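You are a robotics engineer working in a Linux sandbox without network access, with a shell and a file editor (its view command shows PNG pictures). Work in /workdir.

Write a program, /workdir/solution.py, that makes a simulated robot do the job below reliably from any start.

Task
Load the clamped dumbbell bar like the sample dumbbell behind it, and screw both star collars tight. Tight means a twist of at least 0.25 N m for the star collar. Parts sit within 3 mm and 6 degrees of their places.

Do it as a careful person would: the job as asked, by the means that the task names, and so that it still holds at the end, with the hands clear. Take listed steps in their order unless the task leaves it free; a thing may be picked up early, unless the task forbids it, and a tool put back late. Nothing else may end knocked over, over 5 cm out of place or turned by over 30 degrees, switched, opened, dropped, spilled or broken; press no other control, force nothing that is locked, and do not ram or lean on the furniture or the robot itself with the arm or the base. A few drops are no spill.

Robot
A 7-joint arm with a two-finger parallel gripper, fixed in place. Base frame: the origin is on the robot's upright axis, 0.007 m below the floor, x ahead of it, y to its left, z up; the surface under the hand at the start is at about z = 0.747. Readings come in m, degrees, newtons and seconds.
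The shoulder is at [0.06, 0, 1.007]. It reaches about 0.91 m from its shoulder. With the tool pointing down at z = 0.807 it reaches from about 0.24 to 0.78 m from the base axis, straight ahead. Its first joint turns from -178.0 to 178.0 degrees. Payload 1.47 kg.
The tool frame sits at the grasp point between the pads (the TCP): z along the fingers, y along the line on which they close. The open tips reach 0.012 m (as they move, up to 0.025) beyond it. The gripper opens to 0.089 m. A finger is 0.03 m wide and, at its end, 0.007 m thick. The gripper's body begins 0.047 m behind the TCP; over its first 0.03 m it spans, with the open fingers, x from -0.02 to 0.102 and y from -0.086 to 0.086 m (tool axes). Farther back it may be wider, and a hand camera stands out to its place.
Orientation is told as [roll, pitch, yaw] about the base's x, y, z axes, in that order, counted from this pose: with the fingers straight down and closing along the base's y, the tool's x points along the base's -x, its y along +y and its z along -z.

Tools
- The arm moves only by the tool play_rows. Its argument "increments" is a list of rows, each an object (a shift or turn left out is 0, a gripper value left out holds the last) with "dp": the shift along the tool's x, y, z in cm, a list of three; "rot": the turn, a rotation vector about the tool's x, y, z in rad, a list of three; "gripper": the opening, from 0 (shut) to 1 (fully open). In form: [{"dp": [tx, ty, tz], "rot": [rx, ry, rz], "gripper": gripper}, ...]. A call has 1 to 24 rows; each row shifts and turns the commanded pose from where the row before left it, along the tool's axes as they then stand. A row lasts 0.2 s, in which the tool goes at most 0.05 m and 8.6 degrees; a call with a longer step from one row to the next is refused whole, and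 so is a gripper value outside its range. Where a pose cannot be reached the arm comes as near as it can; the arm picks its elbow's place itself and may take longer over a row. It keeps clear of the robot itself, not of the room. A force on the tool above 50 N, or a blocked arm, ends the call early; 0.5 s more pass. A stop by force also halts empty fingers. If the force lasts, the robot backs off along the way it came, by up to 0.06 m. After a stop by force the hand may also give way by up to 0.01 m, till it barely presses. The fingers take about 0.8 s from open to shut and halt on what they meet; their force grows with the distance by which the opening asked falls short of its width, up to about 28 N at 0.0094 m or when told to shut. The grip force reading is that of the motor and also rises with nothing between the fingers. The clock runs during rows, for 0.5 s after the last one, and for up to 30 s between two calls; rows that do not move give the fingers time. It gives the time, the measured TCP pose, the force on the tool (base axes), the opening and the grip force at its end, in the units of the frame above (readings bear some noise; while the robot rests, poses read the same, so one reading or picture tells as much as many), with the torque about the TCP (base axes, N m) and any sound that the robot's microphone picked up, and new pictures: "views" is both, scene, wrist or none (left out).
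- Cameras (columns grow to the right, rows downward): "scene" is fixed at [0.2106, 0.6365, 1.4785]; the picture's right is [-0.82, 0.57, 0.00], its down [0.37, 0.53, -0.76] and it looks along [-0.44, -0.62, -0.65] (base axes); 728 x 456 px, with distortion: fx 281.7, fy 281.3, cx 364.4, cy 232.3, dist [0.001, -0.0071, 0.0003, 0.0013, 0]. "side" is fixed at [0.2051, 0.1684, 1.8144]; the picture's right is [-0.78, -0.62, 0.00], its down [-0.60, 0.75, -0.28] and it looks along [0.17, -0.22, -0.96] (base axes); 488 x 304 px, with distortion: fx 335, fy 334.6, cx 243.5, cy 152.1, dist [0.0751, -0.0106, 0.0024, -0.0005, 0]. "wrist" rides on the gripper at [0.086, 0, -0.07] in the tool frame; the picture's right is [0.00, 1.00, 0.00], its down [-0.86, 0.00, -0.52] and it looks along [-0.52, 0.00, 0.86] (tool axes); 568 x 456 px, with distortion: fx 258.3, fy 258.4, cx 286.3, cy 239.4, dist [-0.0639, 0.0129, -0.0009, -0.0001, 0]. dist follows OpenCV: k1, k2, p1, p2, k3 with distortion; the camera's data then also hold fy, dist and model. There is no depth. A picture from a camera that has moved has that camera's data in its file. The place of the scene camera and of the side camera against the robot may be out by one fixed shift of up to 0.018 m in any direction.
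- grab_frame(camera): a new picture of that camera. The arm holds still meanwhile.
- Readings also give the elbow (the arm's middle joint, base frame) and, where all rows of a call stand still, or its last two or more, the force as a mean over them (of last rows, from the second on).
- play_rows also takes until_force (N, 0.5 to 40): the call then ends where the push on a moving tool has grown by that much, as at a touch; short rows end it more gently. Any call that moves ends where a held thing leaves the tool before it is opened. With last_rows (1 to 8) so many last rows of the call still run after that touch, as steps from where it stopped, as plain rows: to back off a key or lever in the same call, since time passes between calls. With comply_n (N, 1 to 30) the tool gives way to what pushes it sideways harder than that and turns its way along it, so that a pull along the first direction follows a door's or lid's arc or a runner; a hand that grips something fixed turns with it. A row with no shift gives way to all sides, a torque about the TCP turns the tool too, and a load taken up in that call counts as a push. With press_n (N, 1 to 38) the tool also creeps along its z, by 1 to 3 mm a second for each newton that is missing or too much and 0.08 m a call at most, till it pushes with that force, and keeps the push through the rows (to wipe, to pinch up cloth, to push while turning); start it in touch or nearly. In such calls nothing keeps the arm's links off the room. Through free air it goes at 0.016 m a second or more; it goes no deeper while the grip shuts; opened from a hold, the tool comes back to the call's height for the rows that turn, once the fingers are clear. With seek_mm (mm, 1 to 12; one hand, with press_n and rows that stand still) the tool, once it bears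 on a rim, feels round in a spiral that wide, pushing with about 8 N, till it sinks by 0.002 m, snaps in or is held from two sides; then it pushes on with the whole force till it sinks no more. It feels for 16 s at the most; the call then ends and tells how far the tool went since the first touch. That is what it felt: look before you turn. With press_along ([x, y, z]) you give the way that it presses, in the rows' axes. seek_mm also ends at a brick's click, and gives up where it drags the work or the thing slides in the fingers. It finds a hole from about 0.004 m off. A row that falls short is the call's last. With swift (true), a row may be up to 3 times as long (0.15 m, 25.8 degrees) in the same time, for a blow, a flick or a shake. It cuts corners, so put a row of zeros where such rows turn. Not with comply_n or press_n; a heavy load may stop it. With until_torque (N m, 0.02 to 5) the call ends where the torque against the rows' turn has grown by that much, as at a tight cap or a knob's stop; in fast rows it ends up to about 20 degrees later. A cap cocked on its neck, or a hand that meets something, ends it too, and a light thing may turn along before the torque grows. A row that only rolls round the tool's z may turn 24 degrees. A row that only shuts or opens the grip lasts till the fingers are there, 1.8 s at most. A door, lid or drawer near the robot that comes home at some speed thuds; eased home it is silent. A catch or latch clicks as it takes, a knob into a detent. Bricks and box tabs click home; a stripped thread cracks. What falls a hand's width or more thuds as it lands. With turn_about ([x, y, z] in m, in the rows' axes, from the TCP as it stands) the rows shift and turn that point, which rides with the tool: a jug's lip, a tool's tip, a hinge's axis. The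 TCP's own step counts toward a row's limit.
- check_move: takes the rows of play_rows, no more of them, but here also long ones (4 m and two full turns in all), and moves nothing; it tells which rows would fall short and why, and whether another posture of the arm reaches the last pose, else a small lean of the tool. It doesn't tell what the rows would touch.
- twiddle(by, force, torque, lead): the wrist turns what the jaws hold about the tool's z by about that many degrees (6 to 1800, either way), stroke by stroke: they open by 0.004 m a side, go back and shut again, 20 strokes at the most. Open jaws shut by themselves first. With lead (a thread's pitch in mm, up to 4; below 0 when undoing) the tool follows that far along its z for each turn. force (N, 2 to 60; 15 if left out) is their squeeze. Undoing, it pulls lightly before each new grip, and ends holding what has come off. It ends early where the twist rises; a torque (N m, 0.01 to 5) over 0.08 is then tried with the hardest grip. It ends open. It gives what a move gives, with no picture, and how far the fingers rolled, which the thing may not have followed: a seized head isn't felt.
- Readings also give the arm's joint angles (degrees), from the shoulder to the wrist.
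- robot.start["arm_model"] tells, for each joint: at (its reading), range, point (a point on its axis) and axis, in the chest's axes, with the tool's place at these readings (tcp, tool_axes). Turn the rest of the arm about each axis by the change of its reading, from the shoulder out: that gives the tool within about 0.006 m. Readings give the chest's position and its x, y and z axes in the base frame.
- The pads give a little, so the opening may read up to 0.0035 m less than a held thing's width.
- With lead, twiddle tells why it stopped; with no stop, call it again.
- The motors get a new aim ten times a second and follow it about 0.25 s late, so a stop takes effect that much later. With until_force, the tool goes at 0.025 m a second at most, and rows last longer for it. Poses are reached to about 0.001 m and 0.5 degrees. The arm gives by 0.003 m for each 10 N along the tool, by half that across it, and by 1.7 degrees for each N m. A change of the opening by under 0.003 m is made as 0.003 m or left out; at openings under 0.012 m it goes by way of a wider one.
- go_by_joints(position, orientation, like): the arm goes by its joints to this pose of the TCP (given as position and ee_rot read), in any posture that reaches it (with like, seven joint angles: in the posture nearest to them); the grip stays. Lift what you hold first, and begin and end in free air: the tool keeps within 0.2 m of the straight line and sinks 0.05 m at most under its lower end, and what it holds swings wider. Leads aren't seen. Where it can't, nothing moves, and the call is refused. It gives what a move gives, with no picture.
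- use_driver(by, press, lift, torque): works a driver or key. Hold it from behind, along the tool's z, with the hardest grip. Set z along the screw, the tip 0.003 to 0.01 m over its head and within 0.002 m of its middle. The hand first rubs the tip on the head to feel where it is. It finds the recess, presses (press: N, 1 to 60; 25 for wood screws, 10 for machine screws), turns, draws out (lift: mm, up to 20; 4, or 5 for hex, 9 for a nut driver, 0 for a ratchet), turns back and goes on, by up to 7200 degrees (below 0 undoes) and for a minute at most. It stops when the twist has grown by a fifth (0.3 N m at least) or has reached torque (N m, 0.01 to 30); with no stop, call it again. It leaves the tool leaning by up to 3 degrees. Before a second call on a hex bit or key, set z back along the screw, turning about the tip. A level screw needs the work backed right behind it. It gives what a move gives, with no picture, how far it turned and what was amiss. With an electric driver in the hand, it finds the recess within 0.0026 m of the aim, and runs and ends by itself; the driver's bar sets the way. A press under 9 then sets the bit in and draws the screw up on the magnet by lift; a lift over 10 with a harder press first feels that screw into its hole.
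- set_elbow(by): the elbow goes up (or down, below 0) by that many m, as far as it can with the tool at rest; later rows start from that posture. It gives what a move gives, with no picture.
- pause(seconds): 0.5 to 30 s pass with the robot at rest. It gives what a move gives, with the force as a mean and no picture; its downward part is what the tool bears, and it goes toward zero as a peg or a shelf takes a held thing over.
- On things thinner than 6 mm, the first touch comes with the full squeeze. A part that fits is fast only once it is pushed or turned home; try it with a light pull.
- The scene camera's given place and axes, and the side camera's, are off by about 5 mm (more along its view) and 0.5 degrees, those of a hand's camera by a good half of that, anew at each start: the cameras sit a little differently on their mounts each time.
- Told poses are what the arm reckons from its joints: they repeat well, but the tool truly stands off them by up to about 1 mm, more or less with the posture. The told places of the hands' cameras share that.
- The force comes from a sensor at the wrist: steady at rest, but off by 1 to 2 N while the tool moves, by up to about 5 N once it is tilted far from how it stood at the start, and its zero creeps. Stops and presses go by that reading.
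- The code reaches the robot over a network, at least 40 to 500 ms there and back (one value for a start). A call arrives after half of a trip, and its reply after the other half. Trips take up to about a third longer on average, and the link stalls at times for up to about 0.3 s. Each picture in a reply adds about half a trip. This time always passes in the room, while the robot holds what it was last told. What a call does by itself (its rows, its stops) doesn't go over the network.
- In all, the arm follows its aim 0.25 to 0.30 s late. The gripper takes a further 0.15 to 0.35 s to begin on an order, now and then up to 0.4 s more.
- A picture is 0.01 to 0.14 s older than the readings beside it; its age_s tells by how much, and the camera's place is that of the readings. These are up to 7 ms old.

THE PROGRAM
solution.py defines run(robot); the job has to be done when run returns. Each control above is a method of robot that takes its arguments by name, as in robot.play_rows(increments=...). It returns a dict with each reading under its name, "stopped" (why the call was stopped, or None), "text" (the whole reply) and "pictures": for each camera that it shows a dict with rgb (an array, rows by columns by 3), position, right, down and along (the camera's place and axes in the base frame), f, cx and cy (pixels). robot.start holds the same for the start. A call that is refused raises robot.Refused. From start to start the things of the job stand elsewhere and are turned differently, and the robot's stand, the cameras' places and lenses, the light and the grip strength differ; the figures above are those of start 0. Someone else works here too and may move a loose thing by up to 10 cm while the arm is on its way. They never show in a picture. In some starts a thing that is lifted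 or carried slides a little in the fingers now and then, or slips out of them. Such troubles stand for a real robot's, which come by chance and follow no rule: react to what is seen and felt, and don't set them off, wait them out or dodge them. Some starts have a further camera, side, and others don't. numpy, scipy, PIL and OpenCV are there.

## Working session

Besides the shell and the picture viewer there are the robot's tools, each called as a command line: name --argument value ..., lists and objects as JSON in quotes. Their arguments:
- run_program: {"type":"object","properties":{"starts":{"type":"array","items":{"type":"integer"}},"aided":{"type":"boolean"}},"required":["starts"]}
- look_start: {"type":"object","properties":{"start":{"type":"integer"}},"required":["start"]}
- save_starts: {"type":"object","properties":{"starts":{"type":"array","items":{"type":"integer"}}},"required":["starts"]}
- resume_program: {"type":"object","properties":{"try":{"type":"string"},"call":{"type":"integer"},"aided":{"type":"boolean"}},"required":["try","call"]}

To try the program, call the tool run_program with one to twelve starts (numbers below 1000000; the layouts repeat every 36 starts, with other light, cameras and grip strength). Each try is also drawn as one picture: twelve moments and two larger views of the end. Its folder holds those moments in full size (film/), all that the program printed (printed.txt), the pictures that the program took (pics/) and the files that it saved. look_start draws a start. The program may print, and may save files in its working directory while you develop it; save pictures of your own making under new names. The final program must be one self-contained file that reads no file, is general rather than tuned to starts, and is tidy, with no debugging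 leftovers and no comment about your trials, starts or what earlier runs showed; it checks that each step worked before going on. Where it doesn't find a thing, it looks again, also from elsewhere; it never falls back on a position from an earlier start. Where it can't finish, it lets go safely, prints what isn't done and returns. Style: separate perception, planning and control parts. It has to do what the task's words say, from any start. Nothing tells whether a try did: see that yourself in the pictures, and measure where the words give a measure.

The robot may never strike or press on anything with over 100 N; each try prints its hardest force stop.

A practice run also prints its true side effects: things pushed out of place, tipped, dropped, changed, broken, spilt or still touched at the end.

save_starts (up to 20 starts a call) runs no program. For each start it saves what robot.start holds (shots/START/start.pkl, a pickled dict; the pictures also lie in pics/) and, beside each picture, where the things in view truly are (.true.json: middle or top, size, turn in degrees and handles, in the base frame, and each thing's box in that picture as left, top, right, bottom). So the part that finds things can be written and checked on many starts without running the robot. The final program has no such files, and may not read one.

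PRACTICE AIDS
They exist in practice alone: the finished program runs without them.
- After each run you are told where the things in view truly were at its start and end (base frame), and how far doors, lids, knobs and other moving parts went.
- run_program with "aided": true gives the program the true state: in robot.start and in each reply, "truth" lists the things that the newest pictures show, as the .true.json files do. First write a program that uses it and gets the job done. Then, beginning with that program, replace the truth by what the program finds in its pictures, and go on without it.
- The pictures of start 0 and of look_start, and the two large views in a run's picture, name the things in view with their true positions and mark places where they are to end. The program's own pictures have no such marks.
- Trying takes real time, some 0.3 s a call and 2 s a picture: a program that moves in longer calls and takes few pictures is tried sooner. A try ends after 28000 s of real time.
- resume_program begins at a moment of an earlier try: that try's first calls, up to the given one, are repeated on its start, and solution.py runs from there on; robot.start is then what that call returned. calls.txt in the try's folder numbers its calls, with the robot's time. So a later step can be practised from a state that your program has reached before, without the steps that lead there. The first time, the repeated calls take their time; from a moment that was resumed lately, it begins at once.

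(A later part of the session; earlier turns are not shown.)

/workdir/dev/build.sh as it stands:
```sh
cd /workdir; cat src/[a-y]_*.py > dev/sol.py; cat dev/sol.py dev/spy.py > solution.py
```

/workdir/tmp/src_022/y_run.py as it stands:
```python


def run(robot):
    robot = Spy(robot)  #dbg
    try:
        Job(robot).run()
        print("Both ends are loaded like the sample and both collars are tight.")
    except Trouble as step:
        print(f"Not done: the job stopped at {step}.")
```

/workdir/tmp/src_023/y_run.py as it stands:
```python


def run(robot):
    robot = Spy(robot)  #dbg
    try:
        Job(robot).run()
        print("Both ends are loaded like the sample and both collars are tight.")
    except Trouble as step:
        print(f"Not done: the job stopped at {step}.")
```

```bash
cd /workdir && cat src/n_plan.py
```

```text
@lru_cache(maxsize=None)
def hand_points(width):
    """Points on the hand's surface at this opening, in the tool's axes."""
    points = []
    for ranges in [*finger_blocks(width), PALM, HOUSING, CAMERA_BOX, WRIST]:
        grids = [np.linspace(low, high, int(abs(high - low) / 0.011) + 2) for low, high in ranges]
        points += [box(*grids[:axis], ranges[axis], *grids[axis + 1:]) for axis in range(3)]
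    return np.unique(np.vstack(points), axis=0)


class Obstacles:
    """Measures how far points keep from the things; below 0 they cut into one, or into the table."""
    FAR = 0.02

    def __init__(self, things):
        self.table_z = things[0].place.origin[2]
        self.solids = []
        for thing in things:
            for solid in thing.solids() + thing.trim():
                corners = thing.place.world(solid.corners)
                faces = np.unique(ConvexHull(corners).equations.round(6), axis=0)
                self.solids.append((corners.min(0) - self.FAR, corners.max(0) + self.FAR, faces))

    def gap(self, points):
        gap = self.FAR if points[:, 2].min() > self.table_z else -self.FAR
        points = points[points[:, 2] < self.table_z + CARRY_HEIGHT]
        for low, high, faces in self.solids:
            near = points[np.all((points > low) & (points < high), axis=1)]
            if len(near):
                gap = min(gap, (near @ faces[:, :3].T + faces[:, 3]).max(1).min())
        return gap


@dataclass
class Grip:
    """A part in the jaws: its middle and the way it goes onto the bar, in the tool's axes, and the jaws' width."""
    part: Part
    middle: np.ndarray
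    axis: np.ndarray
    width: float

    @property
    def opening(self):
        return min(self.width + 0.010, FULL_OPENING)

    def fits(self, width):
        return -0.0042 < width - self.width < 0.0035

    def guesses(self):
        """Where the part's middle may be, the likeliest first."""
        _, down, aside = 0.004 * frame(self.axis, Z).T
        steps = sorted(product((0, 1, -1, 2, -2, 3), (0, 1, -1)), key=lambda step: np.abs(step) @ (1, 3))
        return [self.middle + deeper * down + across * aside for deeper, across in steps]

    def pose(self, middle, axes):
        return Pose(middle - axes @ self.middle, axes)

    def part_points(self):
        """The nearer half of the part, which clears the way for the other half."""
        corners = part_solid(self.part, 0, 0).corners
        return Pose(self.middle, frame(self.axis, Z)).world(corners[corners[:, 1] < 0.001])

    def points(self):
        return np.vstack([hand_points(self.opening), self.part_points()])


def square_grips(part):
    """A standing plate is taken by its faces, and a standing collar by its lobes, with the camera to either side."""
    if part is COLLAR:
        return [Grip(part, COLLAR_OFFSET * axis + part.reach * Z, axis, COLLAR_WIDTH) for axis in (X, -X)]
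    return [Grip(part, part.reach * Z, Y, part.thickness)]


def corner_grip(part, slant, depth, aside, width):
    """A lying part is taken with the lower corners of the slanted fingers, this deep under its upper face."""
    up = turn(Y, 90 - slant) @ X
    corner = tip_reach(width) * Z - FINGER_HALF_WIDTH * X
    tangent = np.tan(np.radians(slant))
    ahead = min(depth * (1 / tangent - tangent) / 2, FINGER_HALF_WIDTH - 0.002)
    return Grip(part, corner + (depth - part.thickness / 2) * up + ahead * np.cross(up, Y) + aside * Y, -up, width)


def makeshift_grips(part):
    """Grips for moving a fallen part: by a side of its faces, between its hole and its rim, or across its rim."""
    by_faces = [Grip(part, tip_reach(part.thickness) * Z + np.sign(angle) * FINGER_HALF_WIDTH * X
                     + (part.radius - overlap) * turn(Y, angle) @ Z, Y, part.thickness)
                for overlap in (0.02, 0.011) for angle in (0, 45, -45, 90, -90)]
    wall, depth = part.radius - HOLE_RADIUS - (part is COLLAR) * 0.002, min(0.65 * part.thickness, 0.008)
    by_wall = [corner_grip(part, slant, depth, side * (0.01 + wall / 2), wall + 0.001)
               for slant in (52, 45, 35) for side in (1, -1)]
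    across = [corner_grip(part, slant, 0.8 * part.thickness, 0, COLLAR_WIDTH if part is COLLAR else 2 * part.radius)
              for slant in (52, 40, 28, 15, 3) if 2 * part.radius < FULL_OPENING]
    return by_faces + across[:1] + by_wall + across[1:]


def without(parts, slot):
    return [None if index == slot else part for index, part in enumerate(parts)]


def attitudes(axis, tool_axis, leans=WORK_LEANS, signs=(1, -1)):
    """Tool axes that lay a direction of the tool along an axis, and lean round that from the steepest."""
    return [turn(axis, lean) @ frame(sign * axis, 1e-6 * X - UP) @ frame(tool_axis, Z).T
            for lean in leans for sign in signs]


# The turning of a collar: the hand's axes when upright, the grip, the leans at the two ends of a stroke,
# and the lean at which the hand comes and goes.
Stroke = namedtuple("Stroke", "axes grip first last rest")
Source = namedtuple("Source", "holder slot rating pose")


class Planner:
    """Chooses poses that the arm reaches at ease and that keep the hand clear of the things."""
    AMPLE_GAP = 0.008
    AMPLE_EASE = 8
    CRAMPED = 0.3

    def __init__(self, reach, scene):
        self.reach, self.scene = reach, scene

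    def hover(self, pose, part=None):
        """The pose drawn back along the fingers till they, and the part in them, pass over everything."""
        excess = np.degrees(np.arccos(min(-pose.axes[2, 2], 1))) - max(WORK_LEANS)
        if excess > 0:
            pose = pose.swung(pose.position, np.cross(UP, pose.axes[:, 2]), excess)
        depth = part.reach + part.radius if part else tip_reach(0)
        rise = self.scene.clamp.place.origin[2] + CARRY_HEIGHT + depth - pose.position[2]
        return pose.moved(max(rise, 0) * pose.axes[:, 2] / pose.axes[2, 2])

    def _way(self, pose, points, part):
        return np.vstack([step.world(points) for step in line(self.hover(pose, part), pose, 0.012)])

    def _rate(self, poses, points, things, part=None):
        """The first of the poses with a roomy way down to it, or else the roomiest; below 0 it is barred."""
        obstacles = Obstacles(things)

        def rate(pose):
            ease = self.reach.ease(pose, self.hover(pose, part)) / self.AMPLE_EASE
            return -np.inf if ease < 0 else min(ease, obstacles.gap(self._way(pose, points, part)) / self.AMPLE_GAP)

        return first_or_best(poses, rate)

    def _choose(self, what, *choice):
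        rating, pose = self._rate(*choice)
        if rating < 0:
            raise Trouble(f"there is no room to {what}")
        return pose

    def _corridor(self, side, part):
        """Points round the room that a part needs on its way onto the bar."""
        distances = np.arange(BAR_TIP + STAND_OFF + part.thickness, self.scene.stack_face(side) - 0.002, -0.004)
        return self.scene.clamp.place.world(np.vstack(
            [ring(side * distance, radius, BAR_HEIGHT, np.arange(0, 360, 10))
             for distance in distances for radius in (part.radius, part.radius / 2)]))

    def _stock(self):
        return [(holder, slot) for holder in self.scene.holders for slot, part in enumerate(holder.parts) if part]

    def _distance(self, side, holder, slot):
        return np.linalg.norm(holder.middle(slot) - self.scene.on_bar(side, (BAR_SHOULDER + BAR_TIP) / 2))

    def sides(self):
        """The bar's ends, the roomier first: loading it takes away the parts that crowd the other."""
        return sorted((-1, 1), key=lambda side: -min(self._distance(side, *source) for source in self._stock()))

    def source(self, grip, side):
        """Where to take a part for this end from: by choice from near the other end."""
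        sources = []
        for holder, slot in sorted(self._stock(), key=lambda at: self._distance(-side, *at)):
            if holder.parts[slot] is grip.part and all(source.rating < self.CRAMPED for source in sources):
                poses = [grip.pose(holder.middle(slot), axes) for axes in attitudes(holder.place.along, grip.axis)]
                things = [*self.scene.besides(holder), replace(holder, parts=without(holder.parts, slot))]
                sources.append(Source(holder, slot, *self._rate(poses, grip.points(), things, grip.part)))
        if not sources:
            raise Trouble(f"no {grip.part.name} part is left in the holders")
        return max(sources, key=lambda source: source.rating)

    def rescue(self, stray, wanted):
        """The grip, the wanted one if there is room for it, and the pose with which to take up a fallen part."""
        clamp, options = Obstacles([self.scene.clamp]), []
        for grip in [wanted, *makeshift_grips(stray.part)]:
            poses = (grip.pose(stray.middle, axes) for axes in attitudes(stray.axis, grip.axis, ALL_LEANS)
                     if axes[2, 2] < -0.45)
            poses = (pose for pose in poses
                     if clamp.gap(self._way(pose.moved(0.003 * UP), grip.part_points(), grip.part)) > -0.003)
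            options.append((*self._rate(poses, hand_points(grip.opening), self.scene.things, grip.part), grip))
            if options[-1][0] > self.CRAMPED:
                break
        rating, pose, grip = max(options, key=lambda option: option[0])
        if rating < -0.3:
            raise Trouble(f"there is no room to take up the fallen {stray.part.name} part")
        return grip, pose

    def _free_spots(self):
        """Spots on the table beyond the bar's tips where the hand can work straight down, the roomiest first."""
        clamp = self.scene.clamp.place
        behind = np.sign(clamp.local(self.scene.sample.place.origin)[1])
        spots = clamp.world(box((-0.27, -0.24, -0.21, 0.21, 0.24, 0.27), behind * np.arange(0, 0.1, 0.025), (0,)))
        taken = np.vstack([thing.place.world(thing.outline() * (1, 1, 0)) for thing in self.scene.things])
        return sorted((spot for spot in spots
                       if self.reach.ease(self.hover(Pose(spot, upright(self.reach.bearing(spot))), RED)) > 8),
                      key=lambda spot: -np.linalg.norm(taken - spot, axis=1).min())

    def parking(self, grip):
        """The pose that stands the held part up on a free spot, or else lays it down there."""
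        for axis, height in ((X, grip.part.radius), (-UP, grip.part.thickness / 2)):
            axes, = attitudes(axis, grip.axis, [0], [1])
            poses = [grip.pose(spot + height * UP, turn(UP, yaw) @ axes)
                     for spot in self._free_spots()[:5] for yaw in range(0, 360, 20)]
            with suppress(Trouble):
                return self._choose("let go", poses, hand_points(grip.opening), self.scene.things, grip.part)
        raise Trouble("there is no room to set a part down")

    def offer(self, grip, side):
        """The tool's axes for bringing a plate to the bar's tip."""
        middle = self.scene.on_bar(side, BAR_TIP + STAND_OFF + grip.part.thickness / 2)
        poses = [grip.pose(middle, axes) for axes in attitudes(self.scene.inward(side), grip.axis)]
        return self._choose("put a plate on the bar", poses, grip.points(), self.scene.loose, grip.part).axes

    def straddle(self, side, face):
        """The pose with a finger on each side of the bar, just touching a face this far out."""
        middle = self.scene.on_bar(side, face + FINGER_HALF_WIDTH)
        poses = [Pose(middle - 0.013 * axes[:, 2], axes) for axes in attitudes(self.scene.inward(side), X)]
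        return self._choose("push along the bar", poses, hand_points(STRADDLE_OPENING), self.scene.loose)

    def stroke(self, side):
        """The widest swing round the bar that the arm and the things nearby leave for turning the collar."""
        obstacles, inward = Obstacles(self.scene.loose), self.scene.inward(side)
        ends = [self.scene.on_bar(side, face + COLLAR.thickness / 2)
                for face in (BAR_TIP + STAND_OFF, self.scene.seat(side))]
        strokes = []
        for grip in square_grips(COLLAR):
            axes, = attitudes(inward, grip.axis, [0], [1])

            def poses(lean):
                return [grip.pose(end, turn(inward, lean) @ axes) for end in ends]

            def is_free(lean):
                return (self.reach.ease(*poses(lean)) >= 0
                        and obstacles.gap(np.vstack([pose.world(grip.points()) for pose in poses(lean)])) > 0.004)

            def headroom(lean):
                return self.reach.ease(*(self.hover(pose, COLLAR) for pose in poses(lean))) / self.AMPLE_EASE

            for free, leans in groupby(range(-48, 49, 2), is_free):
                leans = list(leans)
                if free and leans[-1] - leans[0] >= 10:
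                    spare = max(leans[-1] - leans[0] - LOBE_ANGLE, 0) / 2
                    rest = first_or_best(sorted(leans, key=abs), headroom)[1]
                    strokes.append(Stroke(axes, grip, leans[0] + spare, leans[-1] - spare, rest))
        if not strokes:
            raise Trouble("there is no room to turn the collar")
        return max(strokes, key=lambda stroke: stroke.last - stroke.first)

    def _least_shift(self, thing, cures):
        others, outline = Obstacles(self.scene.besides(thing)), thing.place.world(thing.outline())
        spacing = min(others.gap(outline), 0.003)
        swings, distances = range(0, 360, 15), np.arange(0.006, 0.1, 0.002)
        if thing is self.scene.sample:
            swings, distances = (-90, 90), SAMPLE_ROLL * np.arange(1, 3)
        ways = sorted((heading(thing.place.yaw + swing) for swing in swings),
                      key=self.reach.outward(thing.place.origin).dot)
        for distance, way in product(distances, ways):
            if cures(distance * way) and others.gap(outline + distance * way) >= spacing:
                return thing, distance * way
        raise Trouble("there is no room round the bar")

    def hindrance(self, grip, side, source):
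        """A loose thing that has to give way before the part can go onto the bar, and its shift; or None."""
        corridor = self._corridor(side, grip.part)
        for thing in self.scene.loose:
            own, margin = Obstacles([thing]), 0.003 if thing is self.scene.sample else 0.008
            if own.gap(corridor) < 0.0025:
                return self._least_shift(thing, lambda shift: own.gap(corridor - shift) > margin)
        if source.rating >= self.CRAMPED:
            return None
        holder, others = source.holder, Obstacles(self.scene.besides(source.holder))
        poses = [grip.pose(holder.middle(source.slot), axes) for axes in attitudes(holder.place.along, grip.axis, [0])]
        ways = [self._way(pose, grip.points(), grip.part) for pose in poses]
        return self._least_shift(holder, lambda shift: any(
            others.gap(way + shift) > 0.006 and self.reach.ease(self.hover(pose.moved(shift), grip.part)) > 4
            for pose, way in zip(poses, ways)))

    def on_sample(self, shift):
        """The pose with the shut fingers' lowest edge on top of the sample's largest plate."""
        place, poses = self.scene.sample.place, []
        for axes, side in product(attitudes(place.along, Y, WORK_LEANS[5:]), (-1, 1)):
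            top = place.world((side * (BAR_SHOULDER + 0.007), 0, 2 * RED.radius + STAND_OFF)) - shift / 2
            poses.append(Pose(top - axes @ (-np.sign(axes[2, 0]) * FINGER_HALF_WIDTH, 0, tip_reach(0)), axes))
        return self._choose("roll the sample", [pose for pose in poses if self.reach.ease(pose.moved(2 * shift)) > 4],
                            hand_points(0.0), self.scene.things)

    def frame_hold(self, holder):
        """The pose and opening with which to take a holder by a slot's frame near its middle."""
        for slot in np.argsort(np.abs(SLOTS)):
            if holder.frames[slot] in (COLLAR, YELLOW):
                length = frame_length(holder.frames[slot])
                tips, opening = holder.place.world((SLOTS[slot], 0, HOLDER_BOARD + 0.005)), length + 0.009
                poses = [Pose(tips - tip_reach(length) * axes[:, 2], axes).swung(tips, axes[:, 1], nod)
                         for nod in (0, 5, 10) for axes in attitudes(holder.place.along, X, [0])]
                things = [*self.scene.besides(holder), replace(holder, frames=without(holder.frames, slot))]
                with suppress(Trouble):
                    return self._choose("grip", poses, hand_points(opening), things), opening
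        raise Trouble("there is no room to move a holder")
```

```bash
cd /workdir && cat src/r_job.py src/y_run.py
```

```text
class Job:
    """The steps of the job. Each begins and ends with the empty hand over the things."""
    TRIES = 6

    def __init__(self, robot):
        self.reach = Reach(robot.start)
        self.arm = Arm(robot, self.reach)
        self.scout = Scout(robot, self.arm, self.reach)
        self.scene = self.planner = None
        # Of the part that is on its way: where it was last, the grip on it, and whether it is on the bar.
        self.last_place, self.grip, self.hung = None, None, False
        self.undone = []

    def run(self):
        self.scene = self.attempt("finding the things", self.scout.survey)
        self.planner = Planner(self.reach, self.scene)
        sides = self.planner.sides()
        for side in sides:
            for part in self.scene.sample.loads[side]:
                self.load(side, part)
        for side in reversed(sides):
            self.attempt("tightening a collar", self.tighten, side)

    def load(self, side, part):
        """Put a part on; where it is lost for good, go on with another like it."""
        try:
            self.attempt(f"putting on a {part.name} part", self.put_on, side, part)
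        except Trouble:
            if self.last_place is None or self.hung:
                raise
            self.undone.append(f"a fallen {part.name} part has not been taken up")
            self.last_place = None
            self.load(side, part)

    def attempt(self, name, step, *arguments):
        for number in range(self.TRIES):
            print("== t=%.0f call %d" % (self.arm.reading["time_s"], self.arm.robot.calls), name, arguments[:1])  #dbg
            self.arm.robot.checkpoint(self)  #dbg
            try:
                if number and self.scene:
                    self.scout.survey_again(self.scene)
                return step(*arguments)
            except (Trouble, self.arm.robot.Refused) as trouble:
                print(f"Trouble in {name}: {trouble}.")
                self.withdraw()
        raise Trouble(name)

    def withdraw(self):
        """Set down what the hand holds, and get it clear."""
        if self.arm.holding and self.grip and not self.hung:
            with suppress(Trouble):
                self.set_down()
        if self.grip:
            self.last_place, self.grip = self.arm.pose.position, None
        if self.scene:
            with suppress(Trouble):
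                self.let_go(self.arm.width + 0.006)
            with suppress(Trouble):
                self.arm.feel(self.arm.aim.at_height(self.planner.hover(self.arm.aim).position[2]), 12)

    def let_go(self, opening):
        self.arm.play([opening])
        self.arm.move(self.planner.hover(self.arm.aim))

    def come_over(self, pose, opening):
        self.arm.travel(self.planner.hover(pose), opening)

    def come_down(self, pose):
        """Go down gently, and go on after a stop that nothing touched has caused."""
        for _ in range(3):
            if not self.arm.feel(pose, 6):
                return
            if "near the robot" not in self.arm.reading["stopped"]:
                break
        raise Trouble("the hand met something on its way down")

    def along_bar(self, side, point):
        return side * self.scene.clamp.place.local(point)[0]

    def roll_sample(self, sample, shift):
        pose = self.planner.on_sample(shift)
        self.come_over(pose, 0.0)
        self.come_down(pose)
        self.arm.bear_down(9)
        print("  on sample", self.arm.force, self.arm.pose.position - pose.position)  #dbg
        self.arm.feel(self.arm.aim.moved(2 * shift), 20, 0.002)
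        self.arm.play(REST)
        print("  rolled", self.arm.force, self.arm.pose.position - pose.position)  #dbg
        self.arm.play(line(self.arm.aim, self.arm.aim.moved(0.014 * UP), 0.002))
        self.let_go(0.0)

    def slide_holder(self, holder, shift):
        pose, opening = self.planner.frame_hold(holder)
        self.come_over(pose, opening)
        self.come_down(pose)
        self.arm.play([None, 0.0])
        for _ in range(2):
            lag = (pose.position + shift - self.arm.pose.position) * (1, 1, 0)
            if self.arm.feel(self.arm.aim.moved(lag), 28, 0.002):
                raise Trouble("a holder does not slide")
            print("  slid w=%.1f" % (1000 * self.arm.width), self.arm.force, self.arm.pose.position - pose.position)  #dbg
        self.arm.play([pose.moved(shift), None])
        self.let_go(opening)

    def make_room(self, grip, side):
        """Move what is in the part's way, as little as will do. Returns where to take the part from."""
        for _ in range(self.TRIES):
            source = self.planner.source(grip, side)
            hindrance = self.planner.hindrance(grip, side, source)
            if not hindrance:
                return source
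            thing, shift = hindrance
            print("  room", type(thing).__name__, shift)  #dbg
            self.scout.find_again(self.scene, thing)
            (self.roll_sample if thing is self.scene.sample else self.slide_holder)(thing, shift)
            self.scout.find_again(self.scene, thing)
        raise Trouble("things stay in the way")

    def find_in_holder(self, grip, side):
        """The pose for taking a part out of its slot, after a last look from right above."""
        holder, slot, _, pose = self.make_room(grip, side)
        self.come_over(pose, grip.opening)
        before = holder.place
        self.scout.confirm(self.scene, holder)
        pose = grip.pose(holder.middle(slot), turn(UP, holder.place.yaw - before.yaw) @ pose.axes)
        holder.parts[slot] = None
        return pose

    def pick(self, grip, pose):
        self.last_place = pose.world(grip.middle)
        self.come_over(pose, grip.opening)
        self.come_down(pose)
        self.arm.play([None])
        self.arm.grasp(grip)
        self.grip = grip

    def set_down(self):
        """Bring the held part to a free spot of the table."""
        grip, pose = self.grip, self.planner.parking(self.grip)
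        if self.arm.feel(self.planner.hover(self.arm.aim, grip.part), 12 + grip.part.weight):
            raise Trouble("the part is caught")
        self.arm.travel(self.planner.hover(pose.moved(0.012 * UP), grip.part))
        self.come_down(pose.moved(0.012 * UP))
        self.arm.play([None])
        self.arm.feel(pose.moved(-0.008 * UP), 2 + grip.part.weight, 0.001)
        print("  set down", np.round(1000 * (self.arm.pose.position - pose.position), 1), self.arm.force)  #dbg
        self.last_place, self.grip = pose.world(grip.middle), None
        self.let_go(grip.opening)

    def take(self, grip, side):
        """Grasp a part in its slot, or where an earlier try has left it; one that lies badly is first stood up."""
        if self.last_place is None:
            return self.pick(grip, self.find_in_holder(grip, side))
        for _ in range(self.TRIES):
            self.pick(*self.planner.rescue(self.scout.find_stray(self.scene, grip.part, self.last_place), grip))
            print("  rescue", np.round(1000 * self.grip.middle), np.round(self.grip.axis, 2), "w=%.1f" % (1000 * self.arm.width))  #dbg
            if self.grip is grip:
                return None
            self.set_down()
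        raise Trouble("the part does not stay upright")

    def on_bar(self, side, grip, axes, face):
        """The pose that holds the part on the bar's axis with its inner face this far out."""
        return grip.pose(self.scene.on_bar(side, face + grip.part.thickness / 2), axes)

    def carry_to_tip(self, side, grip, axes):
        way_up = line(self.arm.aim, self.planner.hover(self.arm.aim, grip.part), 0.006)
        self.arm.go(way_up[:5] + line(way_up[4], way_up[-1]))
        print("  took w=%.1f" % (1000 * self.arm.width), self.arm.force)  #dbg
        pose = self.on_bar(side, grip, axes, BAR_TIP + STAND_OFF)
        self.arm.travel(self.planner.hover(pose, grip.part))
        self.come_down(pose)
        self.arm.play(REST)
        self.arm.recentre(1)

    def ease_on(self, side, grip, axes, goal):
        """Push the part on gently, giving way where the bar leads it. Tells how far out its inner face ends."""
        face = BAR_TIP + 0.003
        self.arm.play([self.on_bar(side, grip, axes, face), None])
        for _ in range(10):
            way = [face]
            while way[-1] > goal:
                way.append(max(way[-1] - (0.001 if way[-1] > THREAD_START - 0.003 else 0.003), goal))
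            try:
                stopped = self.arm.play([self.on_bar(side, grip, axes, step) for step in way],
                                        until_force=3 + grip.part.weight)
            finally:
                face = self.along_bar(side, self.arm.pose.world(grip.middle)) - grip.part.thickness / 2
                self.hung = face < BAR_TIP - 0.002
            print("  reached %.1f of %.1f" % (1000 * face, 1000 * goal), np.round(1000 * grip.middle, 1), np.round(self.arm.force @ self.scene.clamp.place.axes, 1))  #dbg
            if not stopped or not self.hung or not goal + 0.001 < face < way[0] - 0.0003:
                break
            grip.middle = self.arm.pose.local(self.scene.on_bar(side, face + grip.part.thickness / 2))
        return face

    def slip_on(self, side, grip, guesses, goal, enough):
        """Feel round for the hole till the part's inner face gets in far enough. Tells how far out it ends."""
        axes = self.arm.aim.axes
        for grip.middle in guesses:
            face = self.ease_on(side, grip, axes, goal)
            if face < enough:
                return face
            self.arm.play([self.on_bar(side, grip, axes, BAR_TIP + 0.003), None])
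            self.hung = False
        raise Trouble("the part does not go onto the bar")

    def hang_plate(self, side, plate):
        grip, = square_grips(plate)
        self.take(grip, side)
        self.carry_to_tip(side, grip, self.planner.offer(grip, side))
        guesses = [self.scout.held_middle(plate), *grip.guesses()]
        self.slip_on(side, grip, guesses, self.scene.stack_face(side) + FINGER_ROOM, BAR_TIP - 0.013)
        self.let_go(grip.width + 0.006)

    def start_collar(self, side):
        stroke = self.planner.stroke(side)
        grip = stroke.grip
        self.take(grip, side)
        self.carry_to_tip(side, grip, turn(self.scene.inward(side), stroke.rest) @ stroke.axes)
        for _ in range(3):
            spanner = Spanner(self.arm, self.scene, side, stroke, BAR_TIP + STAND_OFF)
            spanner.swing(stroke.last, None)
            spanner.swing(stroke.first, None)
            spanner.face = self.slip_on(side, grip, grip.guesses(), THREAD_START - 0.005, THREAD_START + 0.003) - 0.001
            self.hung = spanner.catch_thread()
            if self.hung:
                spanner.swing(stroke.rest)
                return self.let_go(COLLAR_OPENING)
        raise Trouble("the thread does not catch")

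    def touch_stack(self, side, force):
        """Push along the bar from beyond its tip. Tells how far out the outermost part's outer face stands."""
        start, inward = THREAD_START + COLLAR.thickness + STAND_OFF, self.scene.inward(side)
        pose = self.planner.straddle(side, start)
        self.come_over(pose, STRADDLE_OPENING)
        self.come_down(pose)
        self.arm.play([None])
        self.arm.feel(pose.moved((start - self.scene.stack_face(side) + 0.012) * inward), force, 0.0025)
        face = self.along_bar(side, self.arm.pose.position) - FINGER_HALF_WIDTH
        self.arm.play(line(self.arm.aim, self.arm.aim.moved(-STAND_OFF * inward)) + [None])
        self.arm.move(self.planner.hover(self.arm.aim))
        return face

    def put_on(self, side, part):
        """Put a plate on and push it home, or start a collar on its thread."""
        if not self.hung:
            self.start_collar(side) if part is COLLAR else self.hang_plate(side, part)
        self.last_place, self.grip = self.scene.on_bar(side, BAR_TIP), None
        short = self.touch_stack(side, 5 if part is COLLAR else 10) - part.thickness - self.scene.stack_face(side)
        print("  short %.1f" % (1000 * short))  #dbg
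        self.hung = short > -0.004
        if not self.hung:
            raise Trouble("the part is not on the bar")
        if short > 0.0025 and part is not COLLAR:
            raise Trouble(f"the plate stops {1000 * short:.0f} mm short of its place")
        self.scene.clamp.loads[side].append(part)
        self.last_place, self.hung = None, False

    def tighten(self, side):
        stroke = self.planner.stroke(side)
        spanner = Spanner(self.arm, self.scene, side, stroke, self.touch_stack(side, 5) - COLLAR.thickness)
        turns = 1.2 * (spanner.face - spanner.seat) / THREAD_PITCH + 0.5
        self.come_over(spanner.pose(stroke.rest), COLLAR_OPENING)
        self.come_down(spanner.pose(stroke.rest))
        spanner.swing(stroke.last)
        tight = False
        for _ in range(int(360 * turns / (stroke.last - stroke.first))):
            tight = spanner.full_stroke() and spanner.nip_up()
            print("  stroke w=%.1f lean %.0f left %.1f twist %.2f" % (1000 * self.arm.width, spanner.lean, 1000 * (spanner.face - spanner.seat), spanner.twist), np.round(self.arm.force @ self.scene.clamp.place.axes, 1), self.arm.reading["joint angles"][2])  #dbg
            if tight:
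                break
        spanner.swing(stroke.rest)
        self.let_go(COLLAR_OPENING)
        if not tight:
            raise Trouble("the collar is not tight yet")
        short = self.touch_stack(side, 5) - self.scene.stack_face(side)
        print("  short %.1f" % (1000 * short))  #dbg
        if abs(short) > 0.003:
            raise Trouble(f"the collar binds {1000 * short:.0f} mm off its place")


def run(robot):
    robot = Spy(robot)  #dbg
    job = Job(robot)
    try:
        job.run()
    except Trouble as step:
        job.undone.append(f"the job stopped at {step}, so the bar is not yet like the sample with both collars tight")
    print(f"Not done: {'; '.join(job.undone)}." if job.undone else
          "Both ends are loaded like the sample and both collars are tight.")
```

```bash
cd /workdir && cat src/p_arm.py src/q_scout.py; cat dev/t18.py; cat dev/drop.py; cat dev/t7.py
```

```text
# ======================================================================================
# Control
# ======================================================================================

REST = [None] * 3


class Arm:
    """Moves the tool. Rows count from the commanded pose, which is tracked here as aim."""

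    def __init__(self, robot, reach):
        self.robot, self.reach = robot, reach
        self.reading = robot.start
        self.aim, self.holding = self.pose, False

    @property
    def pose(self):
        axes = Rotation.from_euler("xyz", self.reading["ee_rot"], degrees=True).as_matrix() @ TOOL_AT_ZERO
        return Pose(np.asarray(self.reading["position"], float), axes)

    @property
    def force(self):
        return np.asarray(self.reading.get("mean force", self.reading["wrist_force"]), float)

    @property
    def torque(self):
        return np.asarray(self.reading["torque"], float)

    @property
    def width(self):
        return self.reading["width"]

    def _row(self, step):
        if step is None:
            return {}
        if not isinstance(step, Pose):
            self.holding = False
            return {"gripper": float(np.clip(step / FULL_OPENING, 0, 1))}
        before, self.aim = self.aim, step
        return {"dp": (100 * before.local(step.position)).tolist(),
                "rot": Rotation.from_matrix(before.axes.T @ step.axes).as_rotvec().tolist()}

    def play(self, steps, **limits):
        """Run steps: a pose, an opening or None for a rest. Tells whether a stop ended them."""
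        for first in range(0, len(steps), 24):
            rows = [self._row(step) for step in steps[first:first + 24]]
            self.reading = self.robot.play_rows(increments=rows, **limits)
            stop, fell_short = self.reading["stopped"] or "", "out of reach" in self.reading["text"]
            if stop or fell_short:
                self.aim = self.pose
            if self.holding and ("left the tool" in stop or self.width < 0.003):
                self.holding = False
                raise Trouble("the part has slipped out of the fingers")
            if fell_short:
                raise Trouble("a pose is out of reach")
            if stop:
                return True
        return False

    def grasp(self, grip):
        self.play([0.0])
        if not grip.fits(self.width):
            raise Trouble(f"the fingers closed to {1000 * self.width:.0f} mm")
        self.holding = True

    def recentre(self, share=0.5):
        """At rest in free air the measured pose shows where the commanded one has crept to."""
        twist = Rotation.from_matrix(self.aim.axes.T @ self.pose.axes).as_rotvec()
        self.aim = Pose(self.aim.position + share * (self.pose.position - self.aim.position),
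                        self.aim.axes @ Rotation.from_rotvec(share * twist).as_matrix())

    def jump(self, pose):
        """Go by the joints, into the posture that the plans count on."""
        angles = Rotation.from_matrix(pose.axes @ TOOL_AT_ZERO).as_euler("xyz", degrees=True)
        joints = self.reach.joints(pose)
        if joints is None:
            raise Trouble("a pose is out of reach")
        self.reading = self.robot.go_by_joints(position=pose.position.tolist(), orientation=angles.tolist(),
                                               like=joints.tolist())
        self.aim = self.pose
        self.play(REST)

    def go(self, steps):
        if self.play(steps + REST):
            raise Trouble("the arm was stopped on its way: " + self.reading["stopped"])

    def move(self, pose):
        """Go straight."""
        self.go(line(self.aim, pose))

    def feel(self, pose, force, step=0.005):
        """Go straight and slowly. Tells whether the tool met this force on the way."""
        return self.play(line(self.aim, pose, step), until_force=force)

    def bear_down(self, force):
        """Sink onto what is just under the fingers till it bears this force."""
        self.play(REST)
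        unloaded = self.force
        self.feel(self.aim.moved(-3 * STAND_OFF * UP), 4, 0.001)
        for _ in range(6):
            self.play([self.aim.moved(-0.002 * UP)] + REST)
            if (self.force - unloaded)[2] > force:
                return
        raise Trouble("there is nothing under the fingers")

    def travel(self, pose, opening=None):
        """Go through the free air over the things, and straighten the arm's swivel where it has wandered."""
        self.go([opening] + self.reach.arc(self.aim, pose))
        if abs(self.reading["joint angles"][2]) > 12:
            with suppress(self.robot.Refused):
                self.jump(pose)
        self.recentre()


class Spanner:
    """Works the hand like a spanner on one collar. face is how far out the collar's inner face stands."""

    def __init__(self, arm, scene, side, stroke, face):
        self.arm, self.stroke, self.face = arm, stroke, face
        self.inward, self.bar_middle, self.seat = scene.inward(side), scene.on_bar(side, 0), scene.seat(side)
        self.free_torques = {}

    @property
    def lean(self):
        return np.degrees(Rotation.from_matrix(self.arm.aim.axes @ self.stroke.axes.T).as_rotvec() @ self.inward)

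    @property
    def twist(self):
        return self.free_torque(self.lean) - self.arm.torque @ self.inward

    def free_torque(self, lean):
        """What the sensor shows at this lean when nothing resists."""
        return np.interp(lean, *zip(*sorted(self.free_torques.items())))

    def pose(self, lean):
        middle = self.bar_middle - (self.face + COLLAR.thickness / 2) * self.inward
        return self.stroke.grip.pose(middle, turn(self.inward, lean) @ self.stroke.axes)

    def swing(self, lean, opening=COLLAR_OPENING):
        """Set the opening and go freely round the bar's axis to this lean."""
        leans = np.linspace(self.lean, lean, int(abs(lean - self.lean) / 7.5) + 2)
        self.arm.go([opening, None, *map(self.pose, leans[1:])])
        self.arm.recentre()
        self.free_torques[lean] = self.arm.torque @ self.inward

    def screw(self, degrees, pace, limit=None):
        """Turn on along the thread, pace degrees a row. Tells whether the twist grew by the limit."""
        lean, face, poses = self.lean, self.face, []
        for angle in np.linspace(0, degrees, int(np.ceil(degrees / pace)) + 1)[1:]:
            self.face = max(face - THREAD_PITCH * angle / 360, self.seat)
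            poses.append(self.pose(lean + angle))
        if limit is None:
            return self.arm.play(poses + [None, None])
        drift = max(self.free_torque(lean) - self.free_torque(lean + degrees), 0) * min(24 / len(poses), 1)
        stopped = self.arm.play(poses, until_torque=limit + drift)
        self.face = max(face - THREAD_PITCH * (self.lean - lean) / 360, self.seat)
        return stopped or self.twist > limit

    def full_stroke(self):
        """Take hold anew and turn; slowly when the seat is near. Tells whether the collar resisted."""
        self.swing(self.stroke.first)
        self.arm.grasp(self.stroke.grip)
        pace, limit = (5, 0.45) if self.face - self.seat > 0.002 else (1.25, 0.3)
        return self.screw(self.stroke.last - self.stroke.first, pace, limit)

    def nip_up(self):
        """Turn on in small steps. Tells whether the collar has stood the full twist three times."""
        firm = 0
        for _ in range(16):
            self.screw(0.5, 0.5)
            print("    twist %.2f w=%.1f" % (self.twist, 1000 * self.arm.width))  #dbg
            firm += self.twist > TIGHT
            if firm == 3:
                return True
        return False

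    def catch_thread(self):
        """Turn the collar into the thread and try it with a pull, which takes it off the bar if it has not caught."""
        for _ in range(3):
            if self.lean < self.stroke.last - 4:
                self.screw(self.stroke.last - self.lean, 4, 0.5)
        relaxed = self.arm.aim
        self.arm.play([None])
        caught = self.arm.feel(relaxed.moved(-0.013 * self.inward), 8, 0.001)
        print("  pull", caught, np.round(1000 * (self.arm.pose.position - relaxed.position) @ self.inward, 1))  #dbg
        if caught:
            self.arm.play([relaxed, None])
        return caught


class Scout:
    """Takes the wrist camera round and works out where the things stand."""
    SWEEP = range(-120, 121, 30)
    # Distance, turn from the bearing, and tilt.
    CLAMP_VIEWS = ((0.28, 80, 35), (0.25, 80, 0), (0.24, 0, 15), (0.25, -80, 0), (0.28, -80, 35))
    WIDE_VIEWS = ((0.35, 50, 10), (0.35, -50, 10))
    CLOSE_VIEWS = ((0.29, -75, -8), (0.28, 0, 0), (0.29, 75, -8))
    YAWS = np.arange(0, 180, 3)

    def __init__(self, robot, arm, reach):
        self.robot, self.arm, self.reach = robot, arm, reach
        self.calibration = Calibration()

    def view(self):
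        return View(self.robot.grab_frame(camera="wrist")["pictures"]["wrist"], self.arm.width, self.calibration)

    def _view_of(self, target, distance, camera_yaw, tilt, lean_axis=None):
        self.arm.travel(self.reach.viewpoint(target, distance, camera_yaw, tilt, lean_axis), FULL_OPENING)
        return self.view()

    def _views_round(self, target, stations):
        bearing = self.reach.bearing(target)
        return [self._view_of(target, distance, bearing + swing, tilt) for distance, swing, tilt in stations]

    def _view_across(self, place, point, distance, tilt):
        """A picture in which the thing's length runs from left to right."""
        target = place.world(point)
        yaw = place.yaw + 90 * np.sign(place.axes[:, 1] @ self.reach.outward(target))
        return self._view_of(target, distance, yaw, tilt, heading(yaw - 90))

    def _view_over(self, place, distance):
        return self._view_across(place, (0, 0, 0.02), distance, 15)

    def _overview(self, bearing):
        """A picture of the table toward this bearing, and the best match of the clamp in it."""
        axes = turn(heading(bearing - 90), 33) @ upright(bearing)
        pose = Pose(self.reach.shoulder + 0.46 * heading(bearing), axes).at_height(ROUGH_TABLE_Z + 0.44)
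        try:
            self.arm.jump(pose)
        except self.robot.Refused:
            self.arm.travel(pose)
        view = self.view()
        middle = pose.moved(0.08 * heading(bearing)).at_height(ROUGH_TABLE_Z).position
        self.calibration.table_colour = table_colour(view, middle)
        view.sort_colours()
        (score, place), = Search([view], middle, 0.3, 0.005).best(clamp_pattern, self.YAWS[::2])
        print("overview %d %.2f" % (bearing, score))  #dbg
        return view, score, place

    def _find_clamp(self):
        own = self.reach.bearing(self.arm.aim.position)
        for bearing in sorted(self.SWEEP, key=lambda bearing: abs(bearing - 0.7 * own)):
            view, score, place = self._overview(bearing)
            if score > 0.3 and abs(self.reach.bearing(place.origin) - bearing) > 5:
                view, score, place = self._overview(self.reach.bearing(place.origin))
            if score < 0.36:
                continue
            self.calibration.mount = np.zeros(6)
            views = [view, *self._views_round(place.origin + 0.06 * UP, self.CLAMP_VIEWS)]
            (_, place), = Search(views, place.origin, 0.03, 0.003).best(clamp_pattern, self.YAWS)
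            clamp = Clamp(place)
            if fit(views, [clamp], calibrate=True)[0] > GOOD_FIT:
                return clamp, views
        raise Trouble("the clamp with the bar is not to be seen")

    def _read_holder(self, place):
        view, holder = self._view_over(place, 0.29), Holder(place)
        for _ in range(2):
            self.calibration.wood_hue = wood_hue(view, holder.place)
            view.sort_colours()
            holder.parts = read_slots(view, holder.place)
            fit([view], [holder])
        holder.frames = list(holder.parts)
        print("holder", [p and p.name for p in holder.parts])  #dbg
        return holder, view

    def _read_sample(self, place):
        """Both ends' loads; an end is looked at again till two readings agree."""
        sample, readings, views = Sample(place, {-1: [RED], 1: [RED]}), {-1: [], 1: []}, []
        for distance, side in product((0.27, 0.24, 0.31), (-1, 1)):
            views.append(self._view_across(sample.place, (side * 0.095, 0, RED.radius), distance, CAMERA_PITCH))
            fit(views, [sample])
            load, sample.place = read_load(views[-1], sample.place, side)
            print("load", side, load and [p.name for p in load])  #dbg
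            if load:
                readings[side].append(load)
                sample.loads[side] = max(readings[side], key=(readings[-1] + readings[1]).count) + [COLLAR]
                fit(views, [sample])
            if all((readings[-1] + readings[1]).count(load[:-1]) > 1 for load in sample.loads.values()):
                return sample, views
        raise Trouble("the sample's plates can't be made out")

    def survey(self):
        self.calibration = Calibration()
        self.arm.play([FULL_OPENING])
        clamp, views = self._find_clamp()
        search = Search(views, clamp.place.origin, 0.4, 0.004)
        (_, place), = search.best(sample_pattern, self.YAWS)
        sample, sample_views = self._read_sample(place)
        holders, holder_views = zip(*(self._read_holder(place) for _, place in search.best(holder_pattern, self.YAWS, 2)))
        scene = Scene(clamp, sample, list(holders))
        shares = fit([*views, *sample_views, *holder_views], scene.things, calibrate=True)
        print("survey", np.round(shares, 2))  #dbg
        if min(shares) < 0.75:
            raise Trouble("the holders and the sample can't be made out")
        return scene

    def find_again(self, scene, thing):
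        """Search round a loose thing's last place, from one side after another."""
        last, views = thing.place, []
        for distance, swing in ((0.33, 0), (0.38, 50), (0.38, -50)):
            views.append(self._view_over(Place(last.origin, last.yaw + swing), distance))
            found = Search(views, last.origin, 0.13, 0.004).best(thing.pattern, last.yaw + np.arange(-60, 61, 3), 3, 0.02)
            for place in [last] + [place for _, place in found]:
                thing.place = place
                share, = fit(views, [thing], scene.besides(thing))
                print("  again", type(thing).__name__, "%.2f" % share, np.round(1000 * last.local(thing.place.origin), 1), round(thing.place.yaw - last.yaw, 1))  #dbg
                if share > 0.75:
                    return
        thing.place = last
        raise Trouble("a thing is not to be found again")

    def survey_again(self, scene):
        for thing in scene.loose:
            self.find_again(scene, thing)

    def _look_closely(self, scene, part, spot, wide_views):
        with suppress(Trouble):
            search = StraySearch(wide_views + self._views_round(spot, self.CLOSE_VIEWS), scene, part)
            for closer in search.spots(spot, 0.05, 1):
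                return search.fit(closer)
        return None

    def find_stray(self, scene, part, near):
        """Search for a fallen part where it was last, and then all round the clamp."""
        middle = scene.clamp.place.origin
        for region in [np.r_[near[:2], middle[2]], *(middle + 0.2 * heading(yaw) for yaw in range(0, 360, 72))]:
            with suppress(Trouble):
                views = self._views_round(region, self.WIDE_VIEWS)
                for spot in StraySearch(views, scene, part).spots(region, 0.22, 2):
                    stray = self._look_closely(scene, part, spot, views)
                    if stray:
                        return stray
        raise Trouble(f"the fallen {part.name} part is not to be seen")

    def held_middle(self, plate):
        return held_middle(self.view(), self.arm.pose, plate)

    def confirm(self, scene, thing):
        """Refine the thing's place from where the hand is."""
        before = thing.place  #dbg
        share, = fit([self.view()], [thing], scene.besides(thing))
        print("  confirm %.2f" % share, np.round(1000 * before.local(thing.place.origin), 1), round(thing.place.yaw - before.yaw, 1))  #dbg
        if share < GOOD_FIT:
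            raise Trouble("a thing is no longer where it was")
import sys; A=sys.argv[1]; sys.argv[1]='[]'
from t7 import *
for i in eval(A):
    reach,sc=layout(i); P=Planner(reach,sc); o=[len(P._free_spots())]
    for part in (RED,YELLOW,COLLAR):
        g=makeshift_grips(part)[-1]; sq=square_grips(part)[0]; s=part.name[0]
        try:
            for k in range(4):
                q=P.parking(g); st=Stray(part,q.world(g.middle),q.axes@g.axis); s+='_' if abs(st.axis[2])>0.5 else '|'
                if k==0: s+=str((1000*sc.clamp.place.local(st.middle))[:2].round())
                g,p=P.rescue(st,sq)
                if g is sq: break
        except Trouble as e: s+=' FAIL '+str(e)[20:28]
        o.append(s)
    print(i,*o,flush=True)

def run(robot):
    robot=Spy(robot); job=Job(robot); job.TRIES=3
    rng=np.random.default_rng(int(abs(sum(robot.start['position']))*1e4))
    plan={'at':None}
    play=Arm.play
    def faulty(self,steps,**k):
        if self.holding and plan['at'] is not None:
            if plan['at']<len(steps) or job.arm.aim.position[2]<plan['top']-0.05:
                n=min(plan['at'],len(steps)) if job.arm.aim.position[2]>=plan['top']-0.05 else 0; plan['at']=None
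                play(self,steps[:n]+[self.width+0.008]+steps[n:n+2]+[None,None])
                print('> dropped at',np.round(1000*job.scene.clamp.place.local(self.pose.position)),'call',robot.calls)
                raise Trouble('test drop')
            plan['at']-=len(steps)
        r=play(self,steps,**k)
        if self.holding: plan['top']=max(plan.get('top',0),self.aim.position[2])
        return r
    Arm.play=faulty
    try:
        job.scene=job.attempt("finding the things",job.scout.survey); job.planner=Planner(job.reach,job.scene)
        a,b=job.planner.sides()
        for side,part in ORDER(a,b,rng):
            plan.update(at=int(rng.integers(3,12) if rng.random()<0.5 else rng.integers(12,40)),top=0)
            try: job.attempt(part.name,job.put_on,side,part); print('> done',part.name)
            except Trouble: print('> FAILED',part.name); job.last_place,job.taken,job.hung=None,None,False
    except Trouble as t: print('Not done',t)
import sys,pickle,time; sys.path.insert(0,'dev')
import sol; from sol import *
L=pickle.load(open('dev/layouts.pkl','rb')); N={p.name:p for p in (*PLATES,COLLAR)}; N[None]=None
FULL=[RED,RED,BLUE,BLUE,YELLOW,COLLAR]
last=[0]; fb=sol.first_or_best
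def spy(o,r):
    x=fb(o,r); last[0]=x[0]; return x
sol.first_or_best=spy
def tl(ax,r=None):
    r=last[0] if r is None else r
    return '%d'%round(np.degrees(np.arccos(min(1,-ax[2,2]))))+('(%.1f)'%r if r<0.5 else '')
def layout(i):
    l=L[i]; reach=Reach(pickle.load(open(f'shots/{i}/start.pkl','rb')))
    sc=Scene(Clamp(Place(*l['clamp'])),Sample(Place(*l['sample']),{-1:FULL,1:FULL}),[Holder(Place(o,y),[N[n] for n in ps],[N[n] for n in ps]) for o,y,ps in l['holders']])
    return sc,Planner(reach,sc)
if __name__=='__main__':
  if len(sys.argv)>2: FULL=[{p.name[0]:p for p in (*PLATES,COLLAR)}[c] for c in sys.argv[2]]
  for i in eval(sys.argv[1]):
    t0=time.time(); sc,P=layout(i); out=[]
    try:
      for side in P.sides():
        out.append('|')
        for part in FULL:
            if part is COLLAR: st=P.stroke(side,square_grips(part)); g=st.grip
            else: g,=square_grips(part)
            for k in range(4):
                src=P.source(g,side); r=P.hindrance(g,side,src)
                if not r: break
                pose=P.on_sample(r[1]) if r[0] is sc.sample else P.frame_hold(r[0])[0]; out.append('SHIFT %s%d %d h%s'%(type(r[0]).__name__,[t is r[0] for t in sc.loose].index(True),1000*np.linalg.norm(r[1]),tl(pose.axes))); r[0].place=Place(r[0].place.origin+r[1],r[0].place.yaw)
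            a=tl(src.pose.axes,src.rating); src.holder.parts[src.slot]=None
            if part is COLLAR:
                out.append('C%s %s %d..%d@%d'%(a,'in' if g.middle[0]>0 else 'out',st.first,st.last,st.rest)); sc.clamp.loads[side]+=[COLLAR,COLLAR]; continue
            b=tl(P.offer(g,side)); sc.clamp.loads[side].append(part); c=tl(P.straddle(side,THREAD_START+COLLAR.thickness+STAND_OFF).axes)
            if '(' in a+b+c: out.append(f'{part.name[0]}{a}'+(f'/{b}/{c}' if b+c!='00' else ''))
    except Trouble as e: out.append('!!! '+str(e))
    print(i,' '.join(out),flush=True)
```

```bash
cd /workdir && sed -i 's/reach,sc=layout(i); P=Planner(reach,sc);/sc,P=layout(i);/' dev/t18.py && sed -i 's/job.taken/job.grip/' dev/drop.py && sed -i 's/P.stroke(side,square_grips(part))/P.stroke(side)/' dev/t7.py && sh dev/build.sh && (time dev/py dev/t18.py 'range(18)' > tmp/t18a.txt 2>&1 & dev/py dev/t18.py 'range(18,36)' > tmp/t18b.txt 2>&1; wait); cat tmp/t18a.txt tmp/t18b.txt
```

```text
0 24 r_[-270.  -50.]| y_[-270.  -50.]| c_[-270.  -50.]|
1 24 r_[270. -75.]| y_[270. -75.]| c_[270. -75.]|
2 15 r_[-270.  -50.]| y_[-270.  -50.]| c_[-270.  -50.]|
3 1 r_[-210.   -0.]___ y_[-210.   -0.]___ c_[-210.   -0.]___
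4 13 r_[-270.  -75.]| y_[-270.  -75.]| c_[-270.  -75.]|
5 9 r_[-270.   -0.]| y_[-270.   -0.]| c_[-270.   -0.]|
6 0 r FAIL set a pa y FAIL set a pa c FAIL set a pa
7 11 r_[-270.  -50.]| y_[-270.  -50.]| c_[-270.  -50.]|
8 24 r_[270. -75.]| y_[270. -75.]| c_[270. -75.]|
9 9 r_[-270.  -25.]| y_[-270.  -25.]| c_[-270.  -25.]|
10 4 r_[-270.   -0.]| y_[-270.   -0.]| c_[-270.   -0.]||
11 24 r_[-270.  -75.]| y_[-270.  -75.]| c_[-270.  -75.]|
12 13 r_[-270.  -50.]___ y_[210. -25.]___ c_[210. -25.]___
13 14 r_[-270.  -50.]| y_[-270.  -50.]| c_[-270.  -50.]|
14 12 r_[-270.  -50.]| y_[-270.  -50.]| c_[-270.  -50.]|
15 24 r_[-270.  -75.]| y_[-270.  -75.]| c_[-270.  -75.]|
16 11 r_[-270.  -50.]| y_[-270.  -50.]| c_[-270.  -50.]|
17 6 r FAIL set a pa y FAIL set a pa c FAIL set a pa
18 22 r_[-270.  -75.]| y_[-270.  -75.]| c_[-270.  -75.]|
19 16 r_[-270.  -75.]| y_[-270.  -75.]| c_[-270.  -75.]|
20 23 r_[240. -75.]| y_[240. -75.]| c_[240. -75.]|
21 1 r_[-210.   -0.]___ y_[-210.   -0.]___ c_[-210.   -0.]___
22 7 r_[-270.    0.]| y_[-270.    0.]| c_[-270.    0.]|
23 24 r_[270. -75.]| y_[270. -75.]| c_[270. -75.]|
24 12 r_[-270.  -50.]| y_[-270.  -50.]| c_[-270.  -50.]|
25 12 r_[-270.  -75.]| y_[-270.  -75.]| c_[-270.  -75.]|
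26 11 r_[-210.  -25.]___ y_[210. -25.]___ c_[210. -25.]___
27 1 r_[210.  -0.]___ y_[210.  -0.]| c_[210.  -0.]|
28 6 r_[-270.  -25.]| y_[-270.  -25.]| c_[-270.  -25.]|
29 14 r_[-270.  -25.]| y_[-270.  -25.]| c_[-270.  -25.]|
30 10 r_[-270.  -50.]| y_[-270.  -50.]| c_[-270.  -50.]||
31 15 r_[-270.  -50.]| y_[-270.  -50.]| c_[-270.  -50.]|
32 10 r_[-270.  -25.]| y_[-270.  -25.]| c_[-270.  -25.]|
33 12 r_[270.  -0.]| y_[270.  -0.]| c_[270.  -0.]|
34 13 r_[-270.  -25.]| y_[-270.  -25.]| c_[-270.  -25.]|
35 20 r_[-270.  -75.]| y_[-270.  -75.]| c_[-270.  -75.]|
real	2m56.288s
user	2m53.447s
sys	0m0.326s
```

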